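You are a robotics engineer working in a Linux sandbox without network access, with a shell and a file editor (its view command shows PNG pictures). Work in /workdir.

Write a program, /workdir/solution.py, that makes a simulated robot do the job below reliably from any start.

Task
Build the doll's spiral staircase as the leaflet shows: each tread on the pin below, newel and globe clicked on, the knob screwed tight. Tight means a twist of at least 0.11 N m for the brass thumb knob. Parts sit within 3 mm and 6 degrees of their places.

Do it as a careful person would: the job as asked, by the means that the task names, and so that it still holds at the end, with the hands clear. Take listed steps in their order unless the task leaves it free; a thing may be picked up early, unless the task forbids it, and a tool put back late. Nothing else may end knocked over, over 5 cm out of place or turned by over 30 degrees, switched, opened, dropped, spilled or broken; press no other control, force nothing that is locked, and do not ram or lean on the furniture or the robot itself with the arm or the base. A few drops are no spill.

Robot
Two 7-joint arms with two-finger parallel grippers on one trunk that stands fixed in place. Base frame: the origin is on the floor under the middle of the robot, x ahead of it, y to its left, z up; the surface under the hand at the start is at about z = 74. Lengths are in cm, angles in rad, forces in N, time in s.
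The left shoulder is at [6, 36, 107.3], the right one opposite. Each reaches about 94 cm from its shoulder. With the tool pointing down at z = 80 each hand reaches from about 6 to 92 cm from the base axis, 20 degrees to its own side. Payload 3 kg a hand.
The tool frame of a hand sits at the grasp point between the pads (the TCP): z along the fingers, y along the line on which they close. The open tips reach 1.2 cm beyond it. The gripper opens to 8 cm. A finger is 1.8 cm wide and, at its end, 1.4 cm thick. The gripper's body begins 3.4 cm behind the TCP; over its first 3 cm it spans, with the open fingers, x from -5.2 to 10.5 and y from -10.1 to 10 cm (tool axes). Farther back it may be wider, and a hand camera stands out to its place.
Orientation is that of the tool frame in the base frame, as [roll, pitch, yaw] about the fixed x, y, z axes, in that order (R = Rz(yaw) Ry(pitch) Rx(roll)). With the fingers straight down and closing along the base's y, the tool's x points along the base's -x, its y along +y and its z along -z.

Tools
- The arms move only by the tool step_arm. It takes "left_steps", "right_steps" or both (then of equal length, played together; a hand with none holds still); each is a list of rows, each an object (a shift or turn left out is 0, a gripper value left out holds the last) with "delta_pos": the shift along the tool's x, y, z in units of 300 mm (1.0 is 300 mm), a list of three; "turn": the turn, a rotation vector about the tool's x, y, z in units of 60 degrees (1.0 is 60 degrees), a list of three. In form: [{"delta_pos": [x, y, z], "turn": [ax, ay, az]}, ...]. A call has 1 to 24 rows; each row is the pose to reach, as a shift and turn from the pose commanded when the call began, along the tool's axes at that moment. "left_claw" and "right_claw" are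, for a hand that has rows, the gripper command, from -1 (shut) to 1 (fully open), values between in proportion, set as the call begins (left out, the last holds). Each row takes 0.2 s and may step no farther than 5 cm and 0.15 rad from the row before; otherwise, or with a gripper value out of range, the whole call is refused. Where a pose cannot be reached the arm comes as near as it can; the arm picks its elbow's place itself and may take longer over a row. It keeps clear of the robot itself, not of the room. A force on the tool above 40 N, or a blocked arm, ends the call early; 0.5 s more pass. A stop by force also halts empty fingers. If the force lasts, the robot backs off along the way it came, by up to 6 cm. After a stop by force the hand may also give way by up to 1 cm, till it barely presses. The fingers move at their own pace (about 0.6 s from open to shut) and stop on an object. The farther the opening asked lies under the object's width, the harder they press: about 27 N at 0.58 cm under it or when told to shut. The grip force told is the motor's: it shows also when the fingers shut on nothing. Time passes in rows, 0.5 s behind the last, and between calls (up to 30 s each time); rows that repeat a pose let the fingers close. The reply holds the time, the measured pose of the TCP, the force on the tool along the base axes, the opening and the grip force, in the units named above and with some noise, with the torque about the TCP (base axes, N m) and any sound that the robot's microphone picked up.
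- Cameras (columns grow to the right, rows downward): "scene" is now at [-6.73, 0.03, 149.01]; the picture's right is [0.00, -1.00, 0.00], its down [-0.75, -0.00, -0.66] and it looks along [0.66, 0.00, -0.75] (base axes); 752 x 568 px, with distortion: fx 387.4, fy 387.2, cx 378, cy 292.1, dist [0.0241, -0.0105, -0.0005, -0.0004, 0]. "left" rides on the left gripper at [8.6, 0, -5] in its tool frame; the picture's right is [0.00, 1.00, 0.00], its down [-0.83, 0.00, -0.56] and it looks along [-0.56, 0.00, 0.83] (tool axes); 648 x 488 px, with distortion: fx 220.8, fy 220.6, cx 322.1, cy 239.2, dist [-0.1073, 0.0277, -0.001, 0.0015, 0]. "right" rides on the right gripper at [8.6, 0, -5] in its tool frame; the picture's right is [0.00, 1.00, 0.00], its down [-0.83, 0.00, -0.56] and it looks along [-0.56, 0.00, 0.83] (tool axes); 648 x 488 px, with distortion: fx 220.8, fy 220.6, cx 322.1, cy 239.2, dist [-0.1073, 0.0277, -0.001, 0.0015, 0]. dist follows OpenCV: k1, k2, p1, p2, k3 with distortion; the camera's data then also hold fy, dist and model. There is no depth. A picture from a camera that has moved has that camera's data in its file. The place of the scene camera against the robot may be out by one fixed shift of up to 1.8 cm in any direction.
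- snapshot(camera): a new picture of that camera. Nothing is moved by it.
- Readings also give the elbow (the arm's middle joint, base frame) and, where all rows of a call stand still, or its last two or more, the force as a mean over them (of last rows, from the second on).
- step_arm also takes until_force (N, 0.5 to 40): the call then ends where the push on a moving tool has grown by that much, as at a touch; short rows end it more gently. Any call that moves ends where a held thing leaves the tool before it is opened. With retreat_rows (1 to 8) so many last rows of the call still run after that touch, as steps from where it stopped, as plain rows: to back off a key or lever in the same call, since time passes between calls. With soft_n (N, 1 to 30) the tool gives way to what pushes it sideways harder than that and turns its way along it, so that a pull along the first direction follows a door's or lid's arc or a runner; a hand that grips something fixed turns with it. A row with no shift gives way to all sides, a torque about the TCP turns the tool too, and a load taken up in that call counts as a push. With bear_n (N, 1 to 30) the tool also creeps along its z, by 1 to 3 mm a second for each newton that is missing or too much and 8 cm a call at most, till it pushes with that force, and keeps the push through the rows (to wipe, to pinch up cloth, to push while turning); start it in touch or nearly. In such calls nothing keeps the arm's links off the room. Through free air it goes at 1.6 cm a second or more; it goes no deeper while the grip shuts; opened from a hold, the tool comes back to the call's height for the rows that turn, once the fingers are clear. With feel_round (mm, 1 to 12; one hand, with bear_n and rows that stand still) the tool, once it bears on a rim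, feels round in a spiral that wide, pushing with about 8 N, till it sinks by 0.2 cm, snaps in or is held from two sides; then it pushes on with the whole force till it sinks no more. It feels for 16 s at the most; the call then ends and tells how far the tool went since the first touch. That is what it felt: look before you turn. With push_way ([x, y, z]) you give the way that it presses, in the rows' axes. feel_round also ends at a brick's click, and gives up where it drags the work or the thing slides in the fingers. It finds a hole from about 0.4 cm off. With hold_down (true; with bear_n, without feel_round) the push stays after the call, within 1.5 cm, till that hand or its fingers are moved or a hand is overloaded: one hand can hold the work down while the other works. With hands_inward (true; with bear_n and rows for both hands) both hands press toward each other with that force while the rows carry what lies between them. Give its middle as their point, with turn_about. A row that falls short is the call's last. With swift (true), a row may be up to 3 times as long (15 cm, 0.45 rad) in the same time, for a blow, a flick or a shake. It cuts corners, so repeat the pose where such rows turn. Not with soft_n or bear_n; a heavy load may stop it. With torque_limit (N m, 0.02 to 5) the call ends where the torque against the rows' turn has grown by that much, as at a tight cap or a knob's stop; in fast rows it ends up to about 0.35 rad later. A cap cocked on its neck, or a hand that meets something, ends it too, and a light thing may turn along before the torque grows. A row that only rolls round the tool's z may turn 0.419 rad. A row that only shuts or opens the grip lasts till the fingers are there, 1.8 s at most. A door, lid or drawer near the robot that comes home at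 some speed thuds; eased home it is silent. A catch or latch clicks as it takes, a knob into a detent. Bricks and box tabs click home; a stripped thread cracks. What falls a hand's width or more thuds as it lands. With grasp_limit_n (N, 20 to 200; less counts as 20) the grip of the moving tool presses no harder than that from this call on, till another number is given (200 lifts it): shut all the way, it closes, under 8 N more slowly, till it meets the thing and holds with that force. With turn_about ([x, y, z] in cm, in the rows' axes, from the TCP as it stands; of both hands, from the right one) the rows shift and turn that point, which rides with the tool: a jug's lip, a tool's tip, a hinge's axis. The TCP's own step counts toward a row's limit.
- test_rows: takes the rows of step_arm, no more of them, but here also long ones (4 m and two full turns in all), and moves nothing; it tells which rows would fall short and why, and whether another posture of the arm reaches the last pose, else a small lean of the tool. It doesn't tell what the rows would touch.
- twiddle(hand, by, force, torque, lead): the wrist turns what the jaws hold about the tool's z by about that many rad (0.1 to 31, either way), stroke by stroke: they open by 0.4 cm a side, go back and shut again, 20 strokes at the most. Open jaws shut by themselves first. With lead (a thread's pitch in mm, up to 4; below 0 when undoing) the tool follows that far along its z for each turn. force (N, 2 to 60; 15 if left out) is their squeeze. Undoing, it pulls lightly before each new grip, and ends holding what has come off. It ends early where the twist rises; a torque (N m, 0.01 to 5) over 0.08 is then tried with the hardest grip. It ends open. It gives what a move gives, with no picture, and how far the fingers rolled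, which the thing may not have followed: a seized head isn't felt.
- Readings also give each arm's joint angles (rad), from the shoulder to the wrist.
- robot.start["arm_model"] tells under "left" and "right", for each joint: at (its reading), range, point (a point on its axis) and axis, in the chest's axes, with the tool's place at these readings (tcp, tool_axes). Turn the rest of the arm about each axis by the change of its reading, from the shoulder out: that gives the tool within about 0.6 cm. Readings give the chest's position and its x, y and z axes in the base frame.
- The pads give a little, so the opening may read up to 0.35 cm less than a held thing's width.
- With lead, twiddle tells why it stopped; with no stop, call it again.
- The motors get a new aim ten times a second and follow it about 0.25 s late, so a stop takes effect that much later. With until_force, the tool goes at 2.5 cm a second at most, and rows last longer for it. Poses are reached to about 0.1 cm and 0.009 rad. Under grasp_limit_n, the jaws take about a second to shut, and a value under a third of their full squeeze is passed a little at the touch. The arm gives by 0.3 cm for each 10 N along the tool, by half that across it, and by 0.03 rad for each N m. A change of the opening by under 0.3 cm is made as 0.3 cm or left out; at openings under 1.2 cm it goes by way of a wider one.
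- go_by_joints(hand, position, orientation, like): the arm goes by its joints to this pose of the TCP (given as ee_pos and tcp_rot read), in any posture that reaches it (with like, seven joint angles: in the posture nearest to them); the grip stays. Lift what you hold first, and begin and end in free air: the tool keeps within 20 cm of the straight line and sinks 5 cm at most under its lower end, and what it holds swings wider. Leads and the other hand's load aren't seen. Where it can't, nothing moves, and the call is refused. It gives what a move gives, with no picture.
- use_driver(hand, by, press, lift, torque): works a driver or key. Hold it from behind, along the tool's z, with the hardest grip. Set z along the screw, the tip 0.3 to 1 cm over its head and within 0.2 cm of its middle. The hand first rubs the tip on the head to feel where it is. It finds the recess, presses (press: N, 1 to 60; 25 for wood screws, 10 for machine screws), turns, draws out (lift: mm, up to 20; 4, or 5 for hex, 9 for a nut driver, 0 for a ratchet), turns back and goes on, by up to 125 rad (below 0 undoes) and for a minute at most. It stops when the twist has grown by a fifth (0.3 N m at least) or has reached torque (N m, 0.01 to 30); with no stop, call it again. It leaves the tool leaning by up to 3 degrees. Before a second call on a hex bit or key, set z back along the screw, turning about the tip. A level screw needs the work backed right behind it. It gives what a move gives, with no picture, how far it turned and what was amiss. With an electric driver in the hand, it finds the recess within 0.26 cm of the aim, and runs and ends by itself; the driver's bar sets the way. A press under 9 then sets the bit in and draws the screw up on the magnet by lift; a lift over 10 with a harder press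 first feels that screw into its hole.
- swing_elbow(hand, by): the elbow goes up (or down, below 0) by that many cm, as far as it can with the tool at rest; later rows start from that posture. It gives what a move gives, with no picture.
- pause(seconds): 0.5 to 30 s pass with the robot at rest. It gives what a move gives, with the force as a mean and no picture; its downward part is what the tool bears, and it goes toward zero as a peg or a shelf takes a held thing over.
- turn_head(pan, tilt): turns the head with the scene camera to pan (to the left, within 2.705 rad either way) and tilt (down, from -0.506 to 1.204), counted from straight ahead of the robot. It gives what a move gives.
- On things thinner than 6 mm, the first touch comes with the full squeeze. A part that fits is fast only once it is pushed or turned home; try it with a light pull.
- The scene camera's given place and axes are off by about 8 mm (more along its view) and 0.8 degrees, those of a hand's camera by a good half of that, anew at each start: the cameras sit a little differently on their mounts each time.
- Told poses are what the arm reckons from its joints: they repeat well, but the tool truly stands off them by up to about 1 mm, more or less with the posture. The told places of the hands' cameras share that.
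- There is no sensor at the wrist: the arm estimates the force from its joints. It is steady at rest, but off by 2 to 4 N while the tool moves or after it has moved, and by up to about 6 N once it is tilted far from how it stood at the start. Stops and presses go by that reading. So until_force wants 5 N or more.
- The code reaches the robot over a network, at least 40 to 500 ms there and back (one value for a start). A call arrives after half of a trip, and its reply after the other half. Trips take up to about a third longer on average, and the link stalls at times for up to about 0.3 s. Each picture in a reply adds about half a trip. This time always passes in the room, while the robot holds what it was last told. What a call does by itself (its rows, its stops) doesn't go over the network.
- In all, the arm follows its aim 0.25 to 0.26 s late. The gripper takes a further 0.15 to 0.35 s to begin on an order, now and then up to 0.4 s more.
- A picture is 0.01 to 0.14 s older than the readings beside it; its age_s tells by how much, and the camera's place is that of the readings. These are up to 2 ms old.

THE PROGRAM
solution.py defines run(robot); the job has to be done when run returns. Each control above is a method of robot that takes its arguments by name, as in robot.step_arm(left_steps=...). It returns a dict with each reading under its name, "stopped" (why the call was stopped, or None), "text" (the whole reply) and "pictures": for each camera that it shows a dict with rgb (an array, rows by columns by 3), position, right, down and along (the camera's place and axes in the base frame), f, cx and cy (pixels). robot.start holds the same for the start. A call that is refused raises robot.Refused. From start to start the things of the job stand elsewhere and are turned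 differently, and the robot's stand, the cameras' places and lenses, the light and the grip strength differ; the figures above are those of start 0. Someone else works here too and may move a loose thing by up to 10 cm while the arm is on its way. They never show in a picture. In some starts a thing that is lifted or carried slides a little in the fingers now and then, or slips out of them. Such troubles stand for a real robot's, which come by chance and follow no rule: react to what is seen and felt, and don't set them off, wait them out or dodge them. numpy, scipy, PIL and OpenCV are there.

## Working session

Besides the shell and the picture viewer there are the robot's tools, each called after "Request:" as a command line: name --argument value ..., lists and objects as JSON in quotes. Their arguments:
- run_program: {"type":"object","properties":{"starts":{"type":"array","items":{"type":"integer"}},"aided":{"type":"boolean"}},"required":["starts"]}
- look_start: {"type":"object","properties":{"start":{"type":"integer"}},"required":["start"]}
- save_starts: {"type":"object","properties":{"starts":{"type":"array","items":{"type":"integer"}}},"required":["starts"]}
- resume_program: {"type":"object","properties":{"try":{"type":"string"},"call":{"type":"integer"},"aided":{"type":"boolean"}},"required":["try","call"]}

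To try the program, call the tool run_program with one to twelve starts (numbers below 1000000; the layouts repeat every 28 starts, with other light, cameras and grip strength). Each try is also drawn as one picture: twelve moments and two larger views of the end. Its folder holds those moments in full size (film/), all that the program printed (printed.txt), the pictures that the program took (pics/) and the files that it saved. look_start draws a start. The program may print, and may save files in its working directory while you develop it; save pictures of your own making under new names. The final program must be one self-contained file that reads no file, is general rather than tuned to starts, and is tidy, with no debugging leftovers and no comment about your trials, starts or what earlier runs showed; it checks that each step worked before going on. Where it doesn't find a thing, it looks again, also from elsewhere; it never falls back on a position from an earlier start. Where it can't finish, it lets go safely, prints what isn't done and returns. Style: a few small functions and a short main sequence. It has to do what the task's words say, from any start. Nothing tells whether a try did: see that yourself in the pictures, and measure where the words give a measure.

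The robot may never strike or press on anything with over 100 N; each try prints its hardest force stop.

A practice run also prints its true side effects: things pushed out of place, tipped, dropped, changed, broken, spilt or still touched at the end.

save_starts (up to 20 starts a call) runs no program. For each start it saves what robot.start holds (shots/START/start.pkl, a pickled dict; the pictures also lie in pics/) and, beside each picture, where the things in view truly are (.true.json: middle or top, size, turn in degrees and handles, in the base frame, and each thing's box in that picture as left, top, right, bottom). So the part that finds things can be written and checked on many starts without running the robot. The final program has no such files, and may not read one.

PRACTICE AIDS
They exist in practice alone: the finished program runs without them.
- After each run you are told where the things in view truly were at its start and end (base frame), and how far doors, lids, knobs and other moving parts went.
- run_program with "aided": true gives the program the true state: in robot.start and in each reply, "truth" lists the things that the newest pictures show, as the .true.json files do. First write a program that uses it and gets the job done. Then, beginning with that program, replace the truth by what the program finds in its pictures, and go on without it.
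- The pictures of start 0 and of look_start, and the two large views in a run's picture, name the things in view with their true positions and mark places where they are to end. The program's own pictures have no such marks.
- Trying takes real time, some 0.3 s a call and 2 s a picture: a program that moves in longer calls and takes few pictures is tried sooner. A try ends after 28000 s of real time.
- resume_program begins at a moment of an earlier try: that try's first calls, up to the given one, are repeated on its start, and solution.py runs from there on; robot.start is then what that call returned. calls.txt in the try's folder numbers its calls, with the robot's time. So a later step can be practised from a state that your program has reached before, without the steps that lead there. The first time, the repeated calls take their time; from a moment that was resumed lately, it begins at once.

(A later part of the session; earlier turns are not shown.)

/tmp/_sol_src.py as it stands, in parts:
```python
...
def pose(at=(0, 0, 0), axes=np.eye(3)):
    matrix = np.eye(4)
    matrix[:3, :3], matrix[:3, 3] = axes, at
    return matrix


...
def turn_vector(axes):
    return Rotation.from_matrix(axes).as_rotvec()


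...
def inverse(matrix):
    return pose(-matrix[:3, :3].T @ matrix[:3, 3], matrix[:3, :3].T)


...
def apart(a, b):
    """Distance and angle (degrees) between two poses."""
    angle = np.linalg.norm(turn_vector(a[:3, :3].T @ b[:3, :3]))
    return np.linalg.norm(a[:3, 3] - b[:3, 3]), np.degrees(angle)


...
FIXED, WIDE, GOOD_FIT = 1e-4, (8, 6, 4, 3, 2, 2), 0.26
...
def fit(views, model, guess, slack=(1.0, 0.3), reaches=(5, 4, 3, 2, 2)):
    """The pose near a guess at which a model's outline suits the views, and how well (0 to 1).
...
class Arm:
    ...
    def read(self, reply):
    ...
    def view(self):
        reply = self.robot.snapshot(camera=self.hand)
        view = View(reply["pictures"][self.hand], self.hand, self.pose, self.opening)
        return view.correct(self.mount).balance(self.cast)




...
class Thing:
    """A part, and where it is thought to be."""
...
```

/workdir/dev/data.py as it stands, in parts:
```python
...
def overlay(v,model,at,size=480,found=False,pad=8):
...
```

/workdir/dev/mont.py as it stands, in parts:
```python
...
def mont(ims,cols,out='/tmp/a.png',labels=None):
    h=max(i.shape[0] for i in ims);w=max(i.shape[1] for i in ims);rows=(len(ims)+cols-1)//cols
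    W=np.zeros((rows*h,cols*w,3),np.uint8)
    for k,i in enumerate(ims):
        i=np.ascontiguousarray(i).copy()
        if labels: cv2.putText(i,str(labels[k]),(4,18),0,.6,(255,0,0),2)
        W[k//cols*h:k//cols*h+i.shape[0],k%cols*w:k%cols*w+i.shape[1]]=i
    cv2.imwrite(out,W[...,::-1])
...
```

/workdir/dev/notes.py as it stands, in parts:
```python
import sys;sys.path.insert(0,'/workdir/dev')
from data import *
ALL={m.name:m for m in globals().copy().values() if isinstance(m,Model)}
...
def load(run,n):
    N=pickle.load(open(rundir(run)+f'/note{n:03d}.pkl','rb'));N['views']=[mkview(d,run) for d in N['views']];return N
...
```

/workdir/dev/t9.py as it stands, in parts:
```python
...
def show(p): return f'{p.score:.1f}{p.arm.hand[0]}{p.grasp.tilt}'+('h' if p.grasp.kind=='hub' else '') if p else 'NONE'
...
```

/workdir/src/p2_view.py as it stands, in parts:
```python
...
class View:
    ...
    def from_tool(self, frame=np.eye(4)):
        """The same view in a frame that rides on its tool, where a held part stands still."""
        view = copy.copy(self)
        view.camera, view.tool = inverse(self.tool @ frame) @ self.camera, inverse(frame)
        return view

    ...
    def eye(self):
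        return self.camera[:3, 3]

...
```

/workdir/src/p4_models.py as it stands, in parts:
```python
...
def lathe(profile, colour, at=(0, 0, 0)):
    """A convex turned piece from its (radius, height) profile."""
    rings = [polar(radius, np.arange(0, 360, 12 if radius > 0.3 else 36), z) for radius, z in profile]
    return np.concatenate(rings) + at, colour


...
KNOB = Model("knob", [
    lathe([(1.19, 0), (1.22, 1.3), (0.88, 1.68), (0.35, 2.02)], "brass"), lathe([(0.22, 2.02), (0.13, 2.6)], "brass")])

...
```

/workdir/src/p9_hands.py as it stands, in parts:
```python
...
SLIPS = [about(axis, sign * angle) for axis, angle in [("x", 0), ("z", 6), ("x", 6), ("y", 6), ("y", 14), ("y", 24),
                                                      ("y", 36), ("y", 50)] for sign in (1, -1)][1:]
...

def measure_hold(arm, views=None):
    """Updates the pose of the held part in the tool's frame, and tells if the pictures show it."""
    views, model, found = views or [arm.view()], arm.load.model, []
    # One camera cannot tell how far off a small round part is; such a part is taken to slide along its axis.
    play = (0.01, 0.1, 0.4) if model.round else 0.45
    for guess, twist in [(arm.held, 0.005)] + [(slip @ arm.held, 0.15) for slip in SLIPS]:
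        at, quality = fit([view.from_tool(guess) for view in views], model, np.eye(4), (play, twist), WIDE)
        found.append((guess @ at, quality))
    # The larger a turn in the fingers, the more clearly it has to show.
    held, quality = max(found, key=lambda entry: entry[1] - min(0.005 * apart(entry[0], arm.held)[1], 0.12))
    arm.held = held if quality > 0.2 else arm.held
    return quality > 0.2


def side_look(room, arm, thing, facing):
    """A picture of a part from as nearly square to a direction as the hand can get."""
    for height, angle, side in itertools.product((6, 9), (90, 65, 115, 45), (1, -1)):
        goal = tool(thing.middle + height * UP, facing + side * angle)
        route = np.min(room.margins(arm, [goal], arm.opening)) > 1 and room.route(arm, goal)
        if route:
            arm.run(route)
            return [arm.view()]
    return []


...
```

```bash
cd /workdir; cat $(ls -d runs/* | tail -1)/printed.txt | cut -c1-600 | head -30
```

```text
left 0 2.2824814473277932
[1] c57 refit knob at [59.17 33.11 75.04] [-0.  -0.   9.9] d [0.04 0.02 0.09] [-0. -0. -0.] q 0.35
[2] c59 refit knob at [59.15 33.14 75.09] [-0.  -0.   9.9] d [-0.01  0.02  0.05] [-0. -0. -0.] q 0.33
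[3] c67 hold knob d [-0.92  0.07  0.47] [-0.8 -4.   1.2] q 0.48 w [-1.45, 2.1, 22.62, -2.5, 3.0, 28.8] g 2.38
[4] c67 look_at_guide rod tip at [66.27  2.01 98.69] [-0. -0.  0.] d [-0.    0.03 -0.02] [-0. -0.  0.] q 0.82
   STOP 70 step_arm stopped in row 9 (left h
[5] c71 hold knob d [ 0.42 -0.01 -0.19] [-0.4  8.   0.7] q 0.61 w [1.17, 0.23, 22.08, 3.6, -7.1, 29.3] g 2.38
[ 66.97   2.4  100.81] [ 1.5  0.9 -0.2]
   truth [{'name': 'brass thumb knob', 'centre': [66.9, 2.4, 99.9], 'size': [2.5, 2.5, 2.6], 'yaw': 18.0, 'tilt': 4, 'foot_top_z': [98.5, 101.3]}]
[6] c74 hold knob d [-0.05 -0.    0.01] [ 0.1 -2.3  0.2] q 0.66 w [1.12, 0.23, 23.27, 2.5, -5.0, 29.2] g 2.38
   STOP 76 step_arm stopped in row 8 (left h
[7] c77 hold knob d [-0.    0.03  0.01] [0. 0. 0.] q 0.53 w [1.11, 0.17, 22.04, 0.1, 0.2, 29.9] g 2.38
[ 67.14   2.49 100.74] [ 2.5 -1.2 -0.9]
[8] c79 hold knob d [-0.19 -0.02  0.1 ] [ 0.7 -3.6 -0.4] q 0.58 w [0.84, 0.07, 23.15, -1.2, 3.6, 30.3] g 2.38
   STOP 81 step_arm stopped in row 9 (left h
[9] c82 hold knob d [ 0.12  0.   -0.1 ] [ 0.6  0.6 -0.3] q 0.61 w [1.04, 0.17, 22.01, 1.0, -0.5, 30.4] g 2.38
[ 66.99   2.46 100.76] [ 1.7 -0.8  0.5]
[10] c84 hold knob d [-0.04 -0.01  0.02] [-0.2 -1.7 -0.4] q 0.63 w [0.95, 0.18, 23.18, -0.1, 0.9, 30.8] g 2.38
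   STOP 86 step_arm stopped in row 8 (left h
[11] c87 hold knob d [ 0.   -0.   -0.03] [-0.  0.  0.] q 0.61 w [0.82, 0.03, 22.01, -0.1, 0.3, 30.2] g 2.38
[ 66.79   2.32 100.76] [1.6 0.7 0.9]
   truth [{'name': 'brass thumb knob', 'centre': [66.8, 2.3, 99.9], 'size': [2.5, 2.5, 2.6], 'yaw': 18.0, 'tilt': 0, 'foot_top_z': [98.6, 101.2]}]
   STOP 89 twiddle the grip shut on nothing
   SOUND 89 ['heard: thud']
['time_s: 177.3', 'heard: thud', 'fingers rolled: 1.571', 'strokes: 2', 'stopped: the grip shut on nothing'] {'left_ee_pos': [66.8, 2.29, 100.65], 'left_tcp_rot': [3.1, 0.0, 2.112], 'left_force': [1.5, -0.4, -0.4], 'left_mean force': [1.45, -0.38, -0.45], 'left_wrist_torque': [0.09, 0.11, 0.12], 'left_grip_width': 0.0, 'left_grasp_force': 14.3, 'left_elbow': [27.3, 28.2, 130.79]}
   truth [{'name': 'brass thumb knob', 'centre': [65.0, 8.6, 77.6], 'size': [2.5, 2.5, 2.6], 'yaw': -25.0, 'tilt': 0, 'foot_top_z': [76.3, 78.9]}]
   STOP 91 twiddle the jaws are shut, and hold nothing
['time_s: 179.5', 'fingers rolled: 0.0', 'strokes: 0', 'stopped: the jaws are shut, and hold nothing'] {'left_ee_pos': [66.8, 2.3, 100.65], 'left_tcp_rot': [3.1, 0.0, 2.114], 'left_force': [1.4, -0.4, -0.4], 'left_mean force': [1.47, -0.41, -0.46], 'left_wrist_torque': [0.09, 0.1, 0.12], 'left_grip_width': 0.0, 'left_grasp_force': 13.5, 'left_elbow': [27.3, 28.2, 130.79]}
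   truth [{'name': 'brass thumb knob', 'centre': [65.0, 8.6, 77.6], 'size': [2.5, 2.5, 2.6], 'yaw': -25.0, 'tilt': 0, 'foot_top_z': [76.3, 78.9]}]
   STOP 93 twiddle the jaws are shut, and hold nothing
```

```bash
cd /workdir; python - <<'E'
def sub(f,a,b,n=1):
    s=open(f).read();assert a in s,(f,a);open(f,'w').write(s.replace(a,b))
sub('src/p4_models.py','lathe([(1.19, 0), (1.22, 1.3), (0.88, 1.68), (0.35, 2.02)], "brass"), lathe([(0.22, 2.02), (0.13, 2.6)], "brass")])','''lathe([(0.9, 0), (1.19, 0.15), (1.22, 1.3), (0.88, 1.68), (0.35, 2.02)], "brass"),
    lathe([(0.22, 2.02), (0.13, 2.6)], "brass")])''')
f='src/p9_hands.py'
s=open(f).read();a=s.index('def measure_hold');b=s.index('def side_look')
s=s[:a]+'''def measure_hold(arm, views=None):
    """Updates the pose of the held part in the tool's frame, and tells if the pictures show it."""
    views, model = [view.from_tool(arm.held) for view in views or [arm.view()]], arm.load.model
    # One camera cannot tell how far off a small round part is; such a part is taken to slide along its axis.
    play = (0.01, 0.1, 0.4) if model.round else 0.45
    pivot = pose(model.middle, arm.held[:3, :3].T) if model.round else inverse(arm.held)
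    found = [fit(views, model, np.eye(4), (play, 0.005), WIDE)]
    found += [fit(views, model, pivot @ slip @ inverse(pivot), (play, 0.15), WIDE) for slip in SLIPS]
    # The larger a turn in the fingers, the more clearly it has to show.
    change, quality = max(found, key=lambda entry: entry[1] - min(0.005 * apart(entry[0], np.eye(4))[1], 0.12))
    if quality > 0.2:
        arm.held = arm.held @ change
    return quality > 0.2


'''+s[b:];open(f,'w').write(s)
E
cat > /tmp/h.py <<'E'
import sys;sys.path.insert(0,'/workdir/dev')
from notes import *
class A: pass
def replay(run,ns):
    arm=A();arm.held=None
    for n in ns:
        N=load(run,n)
        if N['tag']!='hold': continue
        if arm.held is None: arm.held=h0=N['guess'];arm.load=Thing(ALL[N['model']],None)
        ok=measure_hold(arm,N['views']);d=inverse(h0)@arm.held;m=arm.load.model
        q=fit(N['views'],m,arm.held,(.02,.002),(2,))[1]
        print(run,n,N['model'],d[:3,3].round(2),np.degrees(turn_vector(d[:3,:3])).round(1),round(q,2),' was',(inverse(h0)@N['at'])[:3,3].round(2),np.degrees(turn_vector((inverse(h0)@N['at'])[:3,:3])).round(1),round(N['quality'],2))
        ims.append(overlay(N['views'][-1],m,arm.held,320,pad=12))
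ims=[]
for a in sys.argv[1:]:
    run,lo,hi=a.split(':');replay(run,range(int(lo),int(hi)+1))
mont(ims[:18],6)
E
python /tmp/h.py 024:3:11 023:3:9; sed -n 4,56p runs/018_start0/printed.txt | cut -c1-170
```

```text
024 3 knob [-0.   -0.03  0.09] [-0. -0. -0.] 0.49  was [-0.92 -0.07 -0.46] [-0.8  4.  -1.2] 0.48
024 5 knob [-0.03 -0.04  0.08] [-0.1  1.2 -0.1] 0.57  was [-0.5  -0.06 -0.27] [-1.1 -4.1 -1.9] 0.61
024 6 knob [ 0.05 -0.01  0.08] [ 0.7 -2.3 -0.5] 0.61  was [-0.56 -0.06 -0.28] [-1.  -1.7 -2.1] 0.66
024 7 knob [ 0.05 -0.01  0.09] [ 0.7 -2.3 -0.5] 0.42  was [-0.56 -0.08 -0.29] [-1.  -1.7 -2.1] 0.53
024 8 knob [0.08 0.01 0.06] [ 1.5 -3.7 -1.3] 0.44  was [-0.75 -0.06 -0.4 ] [-0.4  1.9 -1.7] 0.58
024 9 knob [ 0.04 -0.03  0.06] [ 0.5 -2.1 -1. ] 0.57  was [-0.63 -0.06 -0.3 ] [ 0.2  1.3 -1.4] 0.61
024 10 knob [ 0.04 -0.03  0.06] [ 0.5 -2.1 -1. ] 0.55  was [-0.67 -0.05 -0.32] [-0.1  3.  -1. ] 0.63
024 11 knob [ 0.04 -0.04  0.07] [ 0.3 -2.1 -0.9] 0.59  was [-0.67 -0.05 -0.29] [-0.1  3.  -1. ] 0.61
023 3 knob [-0.   -0.01  0.07] [-0. -0.  0.] 0.58  was [-0.37 -0.05 -0.15] [-1.2 -0.4 -0.3] 0.55
023 5 knob [-0.03 -0.03  0.08] [-1.   1.4 -0.1] 0.57  was [-0.37 -0.05 -0.15] [-1.2 -0.4 -0.3] 0.53
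023 6 knob [-0.03 -0.03  0.07] [-1.   1.4 -0.1] 0.58  was [-0.35 -0.05 -0.14] [-1.2 -0.4 -0.3] 0.54
023 7 knob [ 0.01 -0.03  0.09] [-0.8 -0.3  0.1] 0.55  was [-0.36 -0.05 -0.14] [-1.2 -0.4 -0.3] 0.53
023 8 knob [ 0.   -0.04  0.08] [-0.8 -0.3  0.1] 0.56  was [-0.31 -0.04 -0.12] [-0.7 -2.  -0.2] 0.52
023 9 knob [ 0.05 -0.03  0.09] [-0.1 -2.1 -1.1] 0.53  was [-0.44 -0.03 -0.18] [-0.3  0.5 -0.3] 0.5
PLAN c51 topiary z0.0 STOPOVER right waist 0 score 2.08 from [ 59.3 -24.   75. ] lean 0 (3s)
[1] c54 refit topiary at [ 59.33 -23.96  75.06] [-0.  -0.   0.4] d [0.01 0.02 0.02] [-0.  0. -0.] q 0.65
[2] c56 refit topiary at [ 59.35 -23.96  75.03] [-0.  -0.   0.4] d [ 0.02  0.01 -0.03] [-0. -0.  0.] q 0.66
[3] c61 hold topiary d [-0.08 -0.03  0.01] [-0.4  0.1  0.6] q 0.60 w [-15.46, -8.87, 0.41, -0.4, 0.3, -60.9] g 2.25
   STOP 62 step_arm stopped in row 16 (right
[4] c67 refit topiary at [50.17 -6.97 75.01] [ -0.  -0. -60.] d [0.2  0.06 0.06] [-0. -0.  0.] q 0.63
PLAN c67 topiary z0.0 left waist 0 score 2.08 from [50.2 -7.  75. ] lean 0 (0s)
[5] c73 refit topiary at [50.27 -7.07 75.05] [  0.  -0. -60.] d [ 0.1  -0.1   0.04] [ 0. -0.  0.] q 0.59
[6] c75 refit topiary at [50.28 -7.05 75.04] [ -0.  -0. -60.] d [ 0.01  0.02 -0.  ] [-0.  0.  0.] q 0.57
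[7] c81 hold topiary d [-0.7  -0.06  0.14] [0.8 5.2 0.3] q 0.48 w [6.15, 10.69, 0.99, -3.3, 4.0, -150.2] g 2.07
[8] c81 look_at_guide ring at [72.47  9.79 76.46] [-0. -0.  0.] d [-0.    0.01  0.01] [-0. -0.  0.] q 0.71
   STOP 84 step_arm stopped in row 8 (left h
[9] c85 hold topiary d [ 0.16  0.01 -0.02] [ 0.3  1.3 -0.2] q 0.34 w [6.9, 7.72, 0.01, -1.2, 0.9, -149.9] g 2.09
[10] c90 refit topiary at [72.51  9.82 76.4 ] [   0.    0. -150.] d [ 0.05  0.02 -0.06] [ 0.  0. -0.] q 0.56
STATE call 91 time 173.8
PLAN c91 newel z0.0 left waist 0 score 2.72 from [48.8  1.4 75.1] lean 0 (0s)
[11] c95 refit newel at [48.87  1.43 75.09] [-0.   0.   0.6] d [0.03 0.04 0.02] [-0.  0.  0.] q 0.76
[12] c97 refit newel at [48.87  1.43 75.09] [-0.   0.   0.6] d [ 0.01 -0.   -0.01] [-0.  0.  0.] q 0.75
[13] c102 hold newel d [ 0.05  0.03 -0.02] [ 0.3 -1.1  1.1] q 0.59 w [-8.4, 5.48, 1.66, 0.1, 1.1, 14.1] g 1.12
[14] c102 look_at_guide pin at [57.75  4.58 76.46] [ 0. -0.  0.] d [-0. -0.  0.] [ 0. -0.  0.] q 0.80
   STOP 105 step_arm stopped in row 11 (left 
[15] c106 hold newel d [ 0.01  0.   -0.02] [0.1 0.  0. ] q 0.46 w [-7.65, 2.61, 0.23, 0.3, 0.0, 14.9] g 1.12
   SOUND 107 ['heard: snap']
[16] c112 refit newel at [57.84  4.64 76.51] [ 0. -0. 15.] d [0.09 0.06 0.01] [ 0. -0. -0.] q 0.55
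STATE call 113 time 216.4
PLAN c113 globe z6.3 right waist -15 score 1.45 from [44.2 27.9 74.9] lean 0 (2s)
[17] c119 refit globe at [44.16 27.87 74.93] [ 0.   0.  -0.1] d [-0.03  0.02  0.  ] [0. 0. 0.] q 0.41
[18] c121 refit globe at [44.16 27.88 74.92] [-0.   0.  -0.1] d [ 0.01  0.   -0.01] [-0.  0.  0.] q 0.36
[19] c128 hold globe d [ 0.12  0.01 -0.08] [-1.1  0.7 -0. ] q 0.68 w [-7.05, -0.39, 7.83, 0.7, 0.9, -164.7] g 1.5
[20] c128 look_at_guide newel at [57.72  4.59 76.44] [0. 0. 0.] d [-0.03  0.02 -0.02] [0. 0. 0.] q 0.35
   STOP 131 step_arm stopped in row 7 (right 
[21] c132 hold globe d [ 0.03  0.04 -0.01] [-0.  0.  0.] q 0.54 w [-7.76, 2.67, 7.04, 0.0, -0.0, -164.9] g 1.5
[22] c134 hold globe d [-0.1  -0.03  0.08] [-0.   0.4 -0.1] q 0.54 w [-7.67, 2.67, 8.21, -0.1, 0.2, -164.8] g 1.5
   STOP 136 step_arm stopped in row 7 (right 
[23] c137 hold globe d [ 0.06  0.02 -0.04] [ 0. -0. -0.] q 0.54 w [-7.82, 2.65, 6.99, -0.1, -0.2, -164.8] g 1.5
[24] c139 hold globe d [-0.04 -0.01  0.03] [-0.7  0.2  0. ] q 0.61 w [-7.75, 2.59, 8.18, 0.6, 0.1, -164.7] g 1.5
   STOP 141 step_arm stopped in row 7 (right 
[25] c142 hold globe d [ 0.14  0.02 -0.09] [-0.7 -0.6  0.3] q 0.55 w [-7.98, 2.49, 7.0, 1.0, -0.2, -165.2] g 1.51
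[26] c144 hold globe d [-0.13  0.01  0.07] [-0.1  0.2 -0.2] q 0.57 w [-7.89, 2.52, 8.19, 1.0, 0.0, -165.1] g 1.51
   STOP 146 step_arm stopped in row 7 (right 
[27] c147 hold globe d [ 0.07 -0.   -0.05] [-0. -0.  0.] q 0.50 w [-7.73, 2.58, 7.03, -0.1, 0.2, -165.1] g 1.51
[28] c149 hold globe d [-0.09 -0.01  0.05] [ 0.  0. -0.] q 0.59 w [-7.65, 2.55, 8.18, -0.1, 0.2, -165.1] g 1.51
   STOP 151 step_arm stopped in row 7 (right 
[29] c152 hold globe d [ 0.08  0.02 -0.03] [-0.9 -0.5  0.6] q 0.53 w [-7.76, 2.68, 7.03, 1.1, -0.6, -165.3] g 1.51
[30] c154 hold globe d [-0.03 -0.01  0.02] [-0.  0.  0.] q 0.61 w [-7.75, 2.61, 8.19, 1.1, -0.6, -165.3] g 1.51
   STOP 156 step_arm stopped in row 8 (right 
[31] c157 hold globe d [ 0.06  0.02 -0.03] [-0.1 -0.1  0.2] q 0.54 w [-7.86, 2.66, 7.03, 0.2, -0.1, -165.0] g 1.51
[32] c159 hold globe d [-0.12 -0.02  0.06] [0.1 0.3 0.1] q 0.48 w [-7.77, 2.75, 8.16, 0.1, 0.1, -165.1] g 1.51
   STOP 161 step_arm stopped in row 10 (right
[33] c162 hold globe d [ 0.08  0.04 -0.02] [0.3 0.1 0.2] q 0.45 w [-8.01, 2.61, 6.43, -0.2, 0.3, -165.4] g 1.51
   SOUND 164 ['heard: snap']
[34] c169 refit globe at [57.67  4.56 82.69] [   0.    0. -165.] d [-0.05 -0.04 -0.06] [ 0.  0. -0.] q 0.42
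STATE call 170 time 305.9
```

```bash
cd /workdir; wc -l src/*.py dev/*.py; cat src/p1_geometry.py src/p2_view.py
```

```text
    94 src/p1_geometry.py
    73 src/p2_view.py
   100 src/p3_floor.py
   108 src/p4_models.py
   136 src/p5_fit.py
   166 src/p6_arm.py
   169 src/p7_room.py
   201 src/p7s_search.py
   210 src/p8_plan.py
   244 src/p9_hands.py
    55 dev/base.py
     8 dev/build.py
    21 dev/cal0.py
    40 dev/cal1.py
    20 dev/cases.py
    11 dev/crop.py
    58 dev/data.py
    55 dev/devhooks.py
    13 dev/jn.py
    34 dev/main.py
    18 dev/meas.py
    12 dev/mont.py
    28 dev/notes.py
     6 dev/sol.py
    12 dev/st.py
     9 dev/t1.py
    32 dev/t9.py
    13 dev/treadpar.py
    42 dev/tune.py
    42 dev/x1.py
    32 dev/x2.py
    23 dev/x3.py
    33 dev/x_exp.py
    31 dev/x_survey.py
  2149 total
"""Builds the doll's spiral staircase in the order of its leaflet.

Lengths are in cm. A pose is a 4 x 4 matrix in the robot's base frame. The
chequered floor calibrates the hand cameras; every part is then found by fitting
a model of its outline to pictures, on the table, in the hand and in its place.
"""
import contextlib
import copy
import itertools

import cv2
import numpy as np
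from scipy.optimize import least_squares
from scipy.spatial import ConvexHull, cKDTree
from scipy.spatial.transform import Rotation

UP = np.array([0.0, 0.0, 1.0])
HANDS = ("left", "right")


class Trouble(Exception):
    """A step did not work out."""


# ---------------------------------------------------------------- geometry

def unit(v):
    v = np.asarray(v, float)
    return v / np.maximum(np.linalg.norm(v, axis=-1, keepdims=True), 1e-12)


def pose(at=(0, 0, 0), axes=np.eye(3)):
    matrix = np.eye(4)
    matrix[:3, :3], matrix[:3, 3] = axes, at
    return matrix


def turn(vector):
    return Rotation.from_rotvec(vector).as_matrix()


def turn_vector(axes):
    return Rotation.from_matrix(axes).as_rotvec()


def about(axis, degrees):
    """The pose that turns about the x, y or z axis."""
    return pose(axes=turn(np.radians(degrees) * np.eye(3)["xyz".index(axis)]))


def shift(x=0.0, y=0.0, z=0.0):
    return pose((x, y, z))


def inverse(matrix):
    return pose(-matrix[:3, :3].T @ matrix[:3, 3], matrix[:3, :3].T)


def carry(matrix, points):
    return np.asarray(points, float) @ matrix[:3, :3].T + matrix[:3, 3]


def polar(radius, degrees, z=0.0):
    angle = np.radians(degrees)
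    return np.stack(np.broadcast_arrays(radius * np.cos(angle), radius * np.sin(angle), z), -1)


def heading(matrix):
    return np.degrees(np.arctan2(matrix[1, 0], matrix[0, 0]))


def lean(matrix):
    return np.degrees(np.arccos(np.clip(matrix[2, 2], -1, 1)))


def wrap(degrees):
    return (degrees + 180) % 360 - 180


def apart(a, b):
    """Distance and angle (degrees) between two poses."""
    angle = np.linalg.norm(turn_vector(a[:3, :3].T @ b[:3, :3]))
    return np.linalg.norm(a[:3, 3] - b[:3, 3]), np.degrees(angle)


def moved(matrix, by):
    return pose(matrix[:3, 3] + by, matrix[:3, :3])


def tool(at, facing, tilt=0.0):
    """A tool pointing down, its camera toward `facing` and raised by `tilt` degrees."""
    return pose(at) @ about("z", facing) @ about("y", -tilt) @ about("x", 180)


# ---------------------------------------------------------------- pictures

CAMERA = np.array([8.6, 0, -5])


class View:
    """A picture, its camera and the pose of the hand that took it."""

    def __init__(self, picture, hand=None, tool_pose=None, opening=8.0):
        self.rgb = np.asarray(picture["rgb"], np.float32)
        self.hand, self.tool, self.opening = hand, tool_pose, opening
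        self.focus = np.array([picture["f"], picture.get("fy", picture["f"])])
        self.centre = np.array([picture["cx"], picture["cy"]])
        self.dist = np.array(picture.get("dist", np.zeros(5)), float)
        u, _, vt = np.linalg.svd(np.c_[picture["right"], picture["down"], picture["along"]])
        self.told = self.camera = pose(carry(tool_pose, CAMERA) if hand else picture["position"], u @ vt)

    def correct(self, mount):
        """Applies the error of the camera's mount: a shift and a turn."""
        self.camera = self.told @ pose(mount[:3], turn(mount[3:]))
        return self

    def balance(self, cast):
        """Takes the camera's colour cast out of a lightly smoothed copy."""
        self.smooth = cv2.GaussianBlur(self.rgb / np.float32(cast), (0, 0), 0.6)
        return self

    def from_tool(self, frame=np.eye(4)):
        """The same view in a frame that rides on its tool, where a held part stands still."""
        view = copy.copy(self)
        view.camera, view.tool = inverse(self.tool @ frame) @ self.camera, inverse(frame)
        return view

    @property
    def eye(self):
        return self.camera[:3, 3]

    def project(self, points):
        local = (np.asarray(points, float) - self.eye) @ self.camera[:3, :3]
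        depth = np.maximum(local[..., 2], 0.3)
        x, y = np.clip(local[..., 0] / depth, -3, 3), np.clip(local[..., 1] / depth, -3, 3)
        k1, k2, p1, p2, k3 = self.dist
        r = x * x + y * y
        gain = 1 + r * (k1 + r * (k2 + r * k3))
        bent = (x * gain + 2 * p1 * x * y + p2 * (r + 2 * x * x),
                y * gain + 2 * p2 * x * y + p1 * (r + 2 * y * y))
        return np.stack(bent, -1) * self.focus + self.centre

    def rays(self, pixels):
        flat = ((np.asarray(pixels, float) - self.centre) / self.focus).reshape(-1, 1, 2)
        xy = cv2.undistortPointsIter(flat, np.eye(3), self.dist, None, None, (3, 30, 1e-9))
        return unit(np.c_[xy[:, 0], np.ones(len(xy))] @ self.camera[:3, :3].T)

    def on_level(self, pixels, z):
        rays = self.rays(pixels)
        return self.eye + rays * (z - self.eye[2]) / np.minimum(rays[:, 2:], -1e-3)

    def inside(self, pixels, margin=0):
        size = np.array(self.rgb.shape[1::-1]) - 1
        return np.all((pixels >= margin) & (pixels <= size - margin), -1)


def sample(image, pixels):
    """Values of an image at a 2-d array of places; 0 outside it."""
    return cv2.remap(image, pixels.astype(np.float32), None, cv2.INTER_LINEAR)


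def plan_view(view, image, frame, half, step):
    """An image laid flat on the x-y plane of a frame; rows run along its x."""
    x, y = np.meshgrid(*(np.arange(-h, h + step / 2, step) for h in half), indexing="ij")
    return sample(image, view.project(carry(frame, np.stack([x, y, 0 * x], -1))))
```

```bash
cd /workdir; cat src/p3_floor.py src/p4_models.py src/p5_fit.py
```

```text
# ---------------------------------------------------------------- the chequered floor

SQUARE = np.array([2.3125, 2.5])
FLOOR_HEIGHT = 2.3


def chequer(points):
    """+1 on a light square, -1 on a dark one, 0 beside the floor."""
    cells = np.floor(points / SQUARE)
    return np.where(np.all((cells >= -4) & (cells < 4), -1), 1 - 2 * (cells.sum(-1) % 2), 0)


def spot_floor(view, table_z):
    """How well the chequers show in a picture (0 to 1), and their rough pose."""
    step, half, reach = 0.4, np.array([48.0, 56.0]), 13.2
    middle = shift(65, 0, table_z + FLOOR_HEIGHT)
    light = np.log(plan_view(view, view.rgb.mean(2), middle, half, step) + 20)
    light = np.tanh(4 * (light - cv2.GaussianBlur(light, (0, 0), 2.5 / step)))
    line = np.arange(-reach, reach + step / 2, step)
    grid = np.stack(np.meshgrid(line, line, indexing="ij"), -1)
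    best = (0.0, None)
    for yaw in range(-90, 90, 3):
        pattern = chequer(grid @ about("z", yaw)[:2, :2]).astype(np.float32)
        match = cv2.matchTemplate(light, pattern, cv2.TM_CCORR) / np.abs(pattern).sum()
        if match.max() > best[0]:
            at = np.array(np.unravel_index(match.argmax(), match.shape)) * step + reach - half
            best = (match.max(), middle @ shift(*at) @ about("z", yaw))
    return best


def chequer_corners(view, floor):
    """The corners seen near their expected places: on the floor, and in the picture."""
    step, half, size, slack = 0.05, 10.0, 12, 18
    flat = plan_view(view, view.rgb.mean(2), floor, (half, half), step)
    signs = np.sign(np.arange(-size, size + 1, dtype=np.float32))
    corners, seen = [], []
    for cell in itertools.product(range(-3, 4), repeat=2):
        row, col = np.rint((cell * SQUARE + half) / step).astype(int)
        span = size + slack
        patch = flat[row - span:row + span + 1, col - span:col + span + 1]
        match = cv2.matchTemplate(patch, np.outer(signs, signs), cv2.TM_CCOEFF_NORMED)
        _, top, _, at = cv2.minMaxLoc(match * (-1) ** (sum(cell) % 2))
        if top > 0.82:
            guess = np.float32([[[col + at[0] - slack, row + at[1] - slack]]])
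            exact = cv2.cornerSubPix(flat, guess, (8, 8), (-1, -1), (3, 30, 0.01))[0, 0]
            corners.append([*(cell * SQUARE), 0])
            seen.append([*(exact[::-1] * step - half), 0])
    return np.reshape(corners, (-1, 3)), view.project(carry(floor, np.reshape(seen, (-1, 3))))


def spot_pads(views):
    """Where the point between the open pads lies in the frame of that hand's camera."""
    views = [view.from_tool() for view in views]
    for view in views:
        view.opening = None
    at, _ = fit(views, PADS, np.eye(4), (0.5, FIXED), WIDE)
    return carry(inverse(views[0].camera), at[:3, 3])


def calibrate(views, table_z):
    """The pose of the floor's middle and each hand camera's mounting error."""
    spotted = [(view, *spot_floor(view, table_z)) for view in views]
    rough = max(spotted, key=lambda entry: entry[1])[2]
    guesses = {view: floor if abs(heading(inverse(rough) @ floor)) < 90 else floor @ about("z", 180)
               for view, score, floor in spotted if score > 0.3 and apart(floor, rough)[0] < 2.2}

    def unpack(x):
        return rough @ pose(x[:3]) @ about("z", x[3]), dict(zip(HANDS, x[4:].reshape(2, 6)))

    def misfit(x):
        floor, mounts = unpack(x)
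        errors = [(view.correct(mounts[view.hand]).project(carry(floor, corners)) - pixels).ravel()
                  for view, corners, pixels in seen]
        errors += [300 * (carry(view.correct(mounts[view.hand]).camera, at) - view.tool[:3, 3]) for view, at in pads]
        return np.concatenate(errors + [x[4:] / np.tile([0.5] * 3 + [0.01] * 3, 2)])

    x, pads = np.zeros(16), []
    for _ in range(3):
        seen = [(view, *chequer_corners(view, floor)) for view, floor in guesses.items()]
        seen = [entry for entry in seen if len(entry[1]) >= 12]
        if any(sum(entry[0].hand == hand for entry in seen) < 3 for hand in HANDS):
            raise Trouble("the chequered floor does not show well enough")
        x = least_squares(misfit, x, loss="soft_l1", f_scale=0.5, x_scale="jac").x
        floor, mounts = unpack(x)
        guesses = {view.correct(mounts[view.hand]): floor for view in views}
        own = [[view for view in views if view.hand == hand] for hand in HANDS]
        pads = [(some[0], spot_pads(some)) for some in own]
    if np.median(np.abs(misfit(x))) > 0.8:
        raise Trouble("the pictures of the chequered floor disagree")
    return floor, mounts


def colour_cast(views, floor):
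    """The tint of the floor's dark squares, as a camera sees them."""
    middles = (np.array(list(np.ndindex(8, 8))) - 3.5) * SQUARE
    dark = carry(floor, np.c_[middles, np.zeros(64)][chequer(middles) < 0])
    seen = np.concatenate([sample(view.rgb, view.project(dark)[None])[0][in_sight(view, dark)] for view in views])
    return np.median((seen + 1) / (seen[:, 1:2] + 1), 0)


# ---------------------------------------------------------------- the parts

# Mean and spread of log(red / green) and log(blue / green) under white light.
COLOURS = {"wood": ((0.28, -0.53), (0.09, 0.14)), "white": ((0.02, -0.09), (0.08, 0.10)),
           "mahogany": ((0.45, -0.22), (0.18, 0.22)), "clay": ((0.47, -0.36), (0.13, 0.16)),
           "leaf": ((-0.32, -0.50), (0.14, 0.22)), "brass": ((0.27, -1.15), (0.14, 0.40)),
           "yellow": ((0.17, -0.80), (0.09, 0.20)), "shade": ((0.10, -0.20), (0.35, 0.50))}

RISE, STEP_TURN, HOLE_RADIUS, RAIL_RADIUS = 1.6, 30.0, 5.6, 6.94


def lathe(profile, colour, at=(0, 0, 0)):
    """A convex turned piece from its (radius, height) profile."""
    rings = [polar(radius, np.arange(0, 360, 12 if radius > 0.3 else 36), z) for radius, z in profile]
    return np.concatenate(rings) + at, colour


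def ball(radius, z, colour, lowest=-80):
    angles = np.radians(np.linspace(lowest, 85, 11))
    return lathe(zip(radius * np.cos(angles), z + radius * np.sin(angles)), colour)


def board(corners, colour="wood"):
    return np.array([(x, y, z) for x, y in corners for z in (0.0, 0.5)]), colour


def rail_height(degrees):
    return 5.75 + RISE * degrees / STEP_TURN


def railing(balusters, joints, height):
    """Balusters and the straight lengths of a handrail, by their angles about the hub."""
    pieces = [lathe([(0.17, 0.5), (0.17, height(a) - 0.15)], "white", polar(RAIL_RADIUS, a)) for a in balusters]
    for ends in zip(joints, joints[1:]):
        pieces.append((np.array([polar(RAIL_RADIUS + r, a, height(a) + z) for a in ends
                                 for r in (-0.15, 0.15) for z in (-0.17, 0.17)]), "mahogany"))
    return pieces


def hub_and_hole():
    return [lathe([(0.23, 0.5)], "shade", (HOLE_RADIUS, 0, 0)),
            lathe([(0.93, 0), (0.93, RISE)], "white"), lathe([(0.37, RISE)], "shade")]


def thinned(points, spacing):
    return points[np.unique(np.floor(points / spacing), axis=0, return_index=True)[1]]


def filled(corners):
    """Points all over a convex piece."""
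    corners = thinned(corners, 0.25)
    shares = np.linspace(0, 1, int(np.ptp(corners, axis=0).max() / 0.4) + 2)[:, None, None, None]
    return thinned(np.r_[corners, (shares * corners + (1 - shares) * corners[:, None]).reshape(-1, 3)], 0.55)


class Model:
    """A part as convex pieces, the lower first, with the origin in the middle of its foot."""

    def __init__(self, name, pieces):
        self.name, self.pieces = name, pieces
        self.points = np.concatenate([corners for corners, _ in pieces])
        self.cloud = np.concatenate([filled(corners) for corners, _ in pieces])
        thick = [piece for piece in pieces if np.ptp(piece[0], axis=0)[:2].min() > 0.95 and piece[1] != "mahogany" or name == "collar" and piece[1] != "shade"]
        self.bulk = {colour: thinned(np.concatenate([filled(c) for c, k in thick if k == colour]), 0.7) for _, colour in thick}
        self.middle = (self.points.min(0) + self.points.max(0)) / 2
        self.round = np.linalg.norm(self.middle[:2]) < 0.1


BOSS = polar(HOLE_RADIUS, STEP_TURN)
TREAD = Model("tread", [
    board([(0.88, -0.14), (4.9, -0.71), (6.3, -0.68), (6.32, 1.0), (5.75, 2.9), (5.12, 3.84), (0.74, 0.57)]),
    board([(6.0, 0.96), (7.07, 1.08), (6.39, 3.27), (5.4, 2.6)]),
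    *hub_and_hole(),
    lathe([(0.29, 0.5), (0.29, 1.35)], "white", BOSS), lathe([(0.29, 1.35), (0.44, RISE)], "white", BOSS),
    lathe([(0.16, RISE), (0.16, 2.3), (0.06, 2.45)], "brass", BOSS),
    *railing((11, 18, 25), (1.3, 15, 28.7), rail_height)])
LANDING = Model("landing", [
    board([(0.88, -0.14), (4.9, -0.71), (6.3, -0.68), (6.32, 1.0), (5.75, 2.9), (2.55, 6.03), (0.36, 0.86)]),
    board([(6.0, 0.96), (7.07, 1.08), (6.65, 2.6), (5.15, 4.95), (3.82, 6.04), (3.3, 5.0)]),
    *hub_and_hole(),
    *railing(range(11, 54, 7), (1.3, 15, 30, 45, 58.7), lambda a: rail_height(min(a, 30)))])
NEWEL = Model("newel", [
    lathe([(0.7, 0), (0.72, 1.25), (0.55, 1.65)], "white"),
    lathe([(0.49, 1.65), (0.61, 3.0), (0.61, 4.6), (0.42, 5.6)], "white"),
    lathe([(0.42, 5.6), (0.66, 5.9), (0.68, 6.3)], "white"),
    lathe([(0.22, 6.3), (0.22, 6.8), (0.13, 7.0)], "brass")])
GLOBE = Model("globe", [ball(0.9, 0.92, "yellow")])
TOPIARY = Model("topiary", [
    lathe([(0.97, 0), (1.19, 1.7), (1.17, 2.0)], "clay"), ball(1.18, 3.96, "leaf")])
COLLAR = Model("collar", [
    lathe([(0.86, 0), (0.88, 0.25), (0.64, 1.0)], "mahogany"),
    lathe([(0.64, 1.0), (0.88, 1.85), (0.88, 2.0)], "mahogany"), lathe([(0.38, 2.0)], "shade")])
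KNOB = Model("knob", [
    lathe([(0.9, 0), (1.19, 0.15), (1.22, 1.3), (0.88, 1.68), (0.35, 2.02)], "brass"),
    lathe([(0.22, 2.02), (0.13, 2.6)], "brass")])

# The base, in the frame of the floor's middle.
ROD_FOOT, NEWEL_FOOT, RING_FOOT = (0.8, 0, 0), (-7.72, 2.6, 0), (7.0, 7.8, 0)
ROD_LENGTH, PIN_LENGTH = 22.25, 0.9
ROD = Model("rod", [lathe([(0.35, 0), (0.35, ROD_LENGTH)], "brass")])
ROD_TIP = Model("rod tip", [lathe([(0.35, -6), (0.35, -0.95)], "brass"), lathe([(0.26, -0.95), (0.26, 0)], "brass")])
PIN = Model("pin", [lathe([(0.24, 0), (0.24, 0.77), (0.1, 0.92)], "brass")])
RING = Model("ring", [lathe([(1.48, 0), (1.48, 0.37)], "brass")])
# The dark pads of the fully open gripper, in the tool's frame.
PADS = Model("pads", [(np.array(list(itertools.product((-0.86, 0.86), sides, (-0.635, 0.855)))), "shade")
                      for sides in ((-4.91, -4.01), (4.01, 4.91))])


# ---------------------------------------------------------------- fitting a model to pictures

FIXED, WIDE, GOOD_FIT = 1e-4, (8, 6, 4, 3, 2, 2), 0.26


def likeness(rgb, colour):
    """How much white-balanced pixels look like a colour, from 0 to 1."""
    mean, spread = COLOURS[colour]
    logs = np.log(rgb + 3)
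    red, blue = logs[..., 0] - logs[..., 1], logs[..., 2] - logs[..., 1]
    return np.exp(-0.5 * (((red - mean[0]) / spread[0]) ** 2 + ((blue - mean[1]) / spread[1]) ** 2))


def finger_boxes(opening):
    """Middle and half size, in the tool's frame, of each finger's tip and root."""
    return [box for side in (-1, 1) for box in (((0, side * (opening / 2 + 0.7), 0.1), (0.95, 0.7, 1.1)),
                                                ((0, side * (opening / 2 + 1.8), -2.3), (1.05, 1.2, 1.3)))]


def in_sight(view, points):
    """Which points lie in the picture and are not hidden by the hand that took it."""
    seen = view.inside(view.project(points), 4)
    to_tool = inverse(view.tool)
    eye = carry(to_tool, view.eye)
    slope = 1 / (carry(to_tool, points) - eye + 1e-9)
    fingers = [] if view.opening is None else finger_boxes(view.opening)
    for middle, half in fingers + [((0, 0, -13.4), (2.0, 30, 10))]:
        faces = [(np.array(middle) + sign * (np.array(half) + 0.12) - eye) * slope for sign in (-1, 1)]
        enters, leaves = np.minimum(*faces).max(-1), np.maximum(*faces).min(-1)
        seen &= (enters > leaves) | (enters > 1) | (leaves < 0)
    return seen


def outline(view, model, at):
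    """Points on the model's visible colour edges, their outward directions and their colours."""
    zoom, spacing = 3, 1.5
    pixels = [view.project(carry(at, corners)) for corners, _ in model.pieces]
    low = np.concatenate(pixels).min(0) - 3
    size = np.minimum(np.concatenate(pixels).max(0) + 3 - low, 500)
    canvas = np.zeros(np.ceil(size[::-1] * zoom).astype(int), np.uint8)
    points, normals, inks = [], [], []
    order = range(len(pixels)) if carry(inverse(at), view.eye)[2] > 0 else reversed(range(len(pixels)))
    for index in order:
        (corners, colour), flat = model.pieces[index], pixels[index]
        ink = list(COLOURS).index(colour) + 1
        hull = cv2.convexHull(np.float32(flat), returnPoints=False)[:, 0]
        cv2.fillConvexPoly(canvas, np.int32((flat[hull] - low) * zoom * 8), ink, shift=3)
        following = np.roll(hull, -1)
        sides = flat[following] - flat[hull]
        ends = np.cumsum(np.linalg.norm(sides, axis=1))
        along = np.arange(0.5, min(ends[-1], 1500), spacing)
        side = np.searchsorted(ends, along)
        back = ((ends[side] - along) / np.linalg.norm(sides[side], axis=1))[:, None]
        points.append(corners[following[side]] * (1 - back) + corners[hull[side]] * back)
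        normals.append(unit(sides[side] @ [[0, -1], [1, 0]]))
        inks.append(np.full(len(side), ink))
    points, normals, inks = (np.concatenate(a) for a in (points, normals, inks))
    spots = view.project(carry(at, points))

    def ink_at(offset):
        cols, rows = np.rint((spots + offset * normals - low) * zoom).astype(int).T
        return canvas[np.clip(rows, 0, len(canvas) - 1), np.clip(cols, 0, canvas.shape[1] - 1)]

    keep = (ink_at(-0.7) == inks) & (ink_at(0.7) != inks) & (ink_at(1.6) != inks)
    keep &= in_sight(view, carry(at, points))
    return points[keep], normals[keep], inks[keep] - 1


def edges(view, spots, normals, colours, reach):
    """How far out from each spot the edge of its colour lies, in pixels, and how clear it is."""
    offsets = np.arange(-reach - 3, reach + 3.1, 0.5)
    strips = sample(view.smooth, spots[:, None] + offsets[:, None] * normals[:, None])
    tones = strips @ np.float32([[0.25, 0.7, 0.4], [0.25, 0, -0.8], [0.25, -0.7, 0.4]])
    change = np.gradient(tones, 0.5, axis=1)
    slope = np.linalg.norm(change, axis=2) / (0.5 * tones[..., 0] + 25)
    fits, polarity = np.zeros(slope.shape), np.ones(slope.shape)
    for index in np.unique(colours):
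        name, rows = list(COLOURS)[index], colours == index
        fits[rows] = likeness(strips[rows], name)
        if name in ("shade", "mahogany"):
            polarity[rows] = np.where(change[rows, :, 0] > 0, 1, 0.0 if name == "shade" else 0.5)

    def out(values, pixels):
        return np.roll(values, -int(2 * pixels), 1)[:, 6:-6]

    middle, offsets = out(slope, 0), offsets[6:-6]
    # A bright background bleeds into a dark part, so its colour is then read farther in.
    within = np.maximum.reduce([out(fits, -1), out(fits, -1.5), out(fits, -3) * (out(change[..., 0], 0) > 0)])
    score = (middle >= out(slope, -0.5)) * (middle > out(slope, 0.5)) * np.tanh(middle / 0.15) * out(polarity, 0)
    score *= (0.1 + 0.9 * within) * (1 - 0.6 * out(fits, 1.5) * (colours != list(COLOURS).index("shade"))[:, None])
    best = (score * np.exp(-0.5 * (offsets / reach) ** 2)).argmax(1)
    rows = np.arange(len(spots))
    before, peak, after = (slope[rows, best + k] for k in (5, 6, 7))
    fine = np.clip(0.25 * (after - before) / np.maximum(2 * peak - before - after, 1e-6), -0.25, 0.25)
    return offsets[best] + fine, score[rows, best]


def nudged(at, model, change):
    """A pose shifted and turned about the model's middle."""
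    middle = carry(at, model.middle)
    axes = turn(change[3:]) @ at[:3, :3]
    return pose(middle + change[:3] - axes @ model.middle, axes)


def fit(views, model, guess, slack=(1.0, 0.3), reaches=(5, 4, 3, 2, 2)):
    """The pose near a guess at which a model's outline suits the views, and how well (0 to 1).

    `slack` is how far the guess may be off, in cm and rad: one value each, or three.
    """
    stiffness = np.diag(np.concatenate([np.broadcast_to(s, 3) for s in slack]) ** -2.0)
    at, quality = guess, 0.0
    for reach in reaches:
        effects, gaps, weights = [], [], []
        for view in views:
            points, normals, colours = outline(view, model, at)
            if len(points) < 8:
                continue
            spots = view.project(carry(at, points))
            gap, weight = edges(view, spots, normals, colours, reach)
            shifted = [view.project(carry(nudged(at, model, 1e-3 * way), points)) for way in np.eye(6)]
            effects.append(np.sum((shifted - spots) * normals, 2).T * 1e3)
            gaps.append(gap)
            weights.append(weight)
        if not gaps:
            return guess, 0.0
        effect, gap, weight = (np.concatenate(a) for a in (effects, gaps, weights))
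        drift = np.r_[carry(at, model.middle) - carry(guess, model.middle), turn_vector(at[:3, :3] @ guess[:3, :3].T)]
        change = np.zeros(6)
        for tolerance in np.geomspace(0.7 * reach, 0.3 * reach, 5):
            trust = weight / (1 + ((gap - effect @ change) / tolerance) ** 2) ** 2 / reach
            change = np.linalg.solve(effect.T * trust @ effect + stiffness, effect.T * trust @ gap - stiffness @ drift)
        at = nudged(at, model, change)
        quality = np.mean(weight / (1 + (gap - effect @ change) ** 4))
    return at, quality
```

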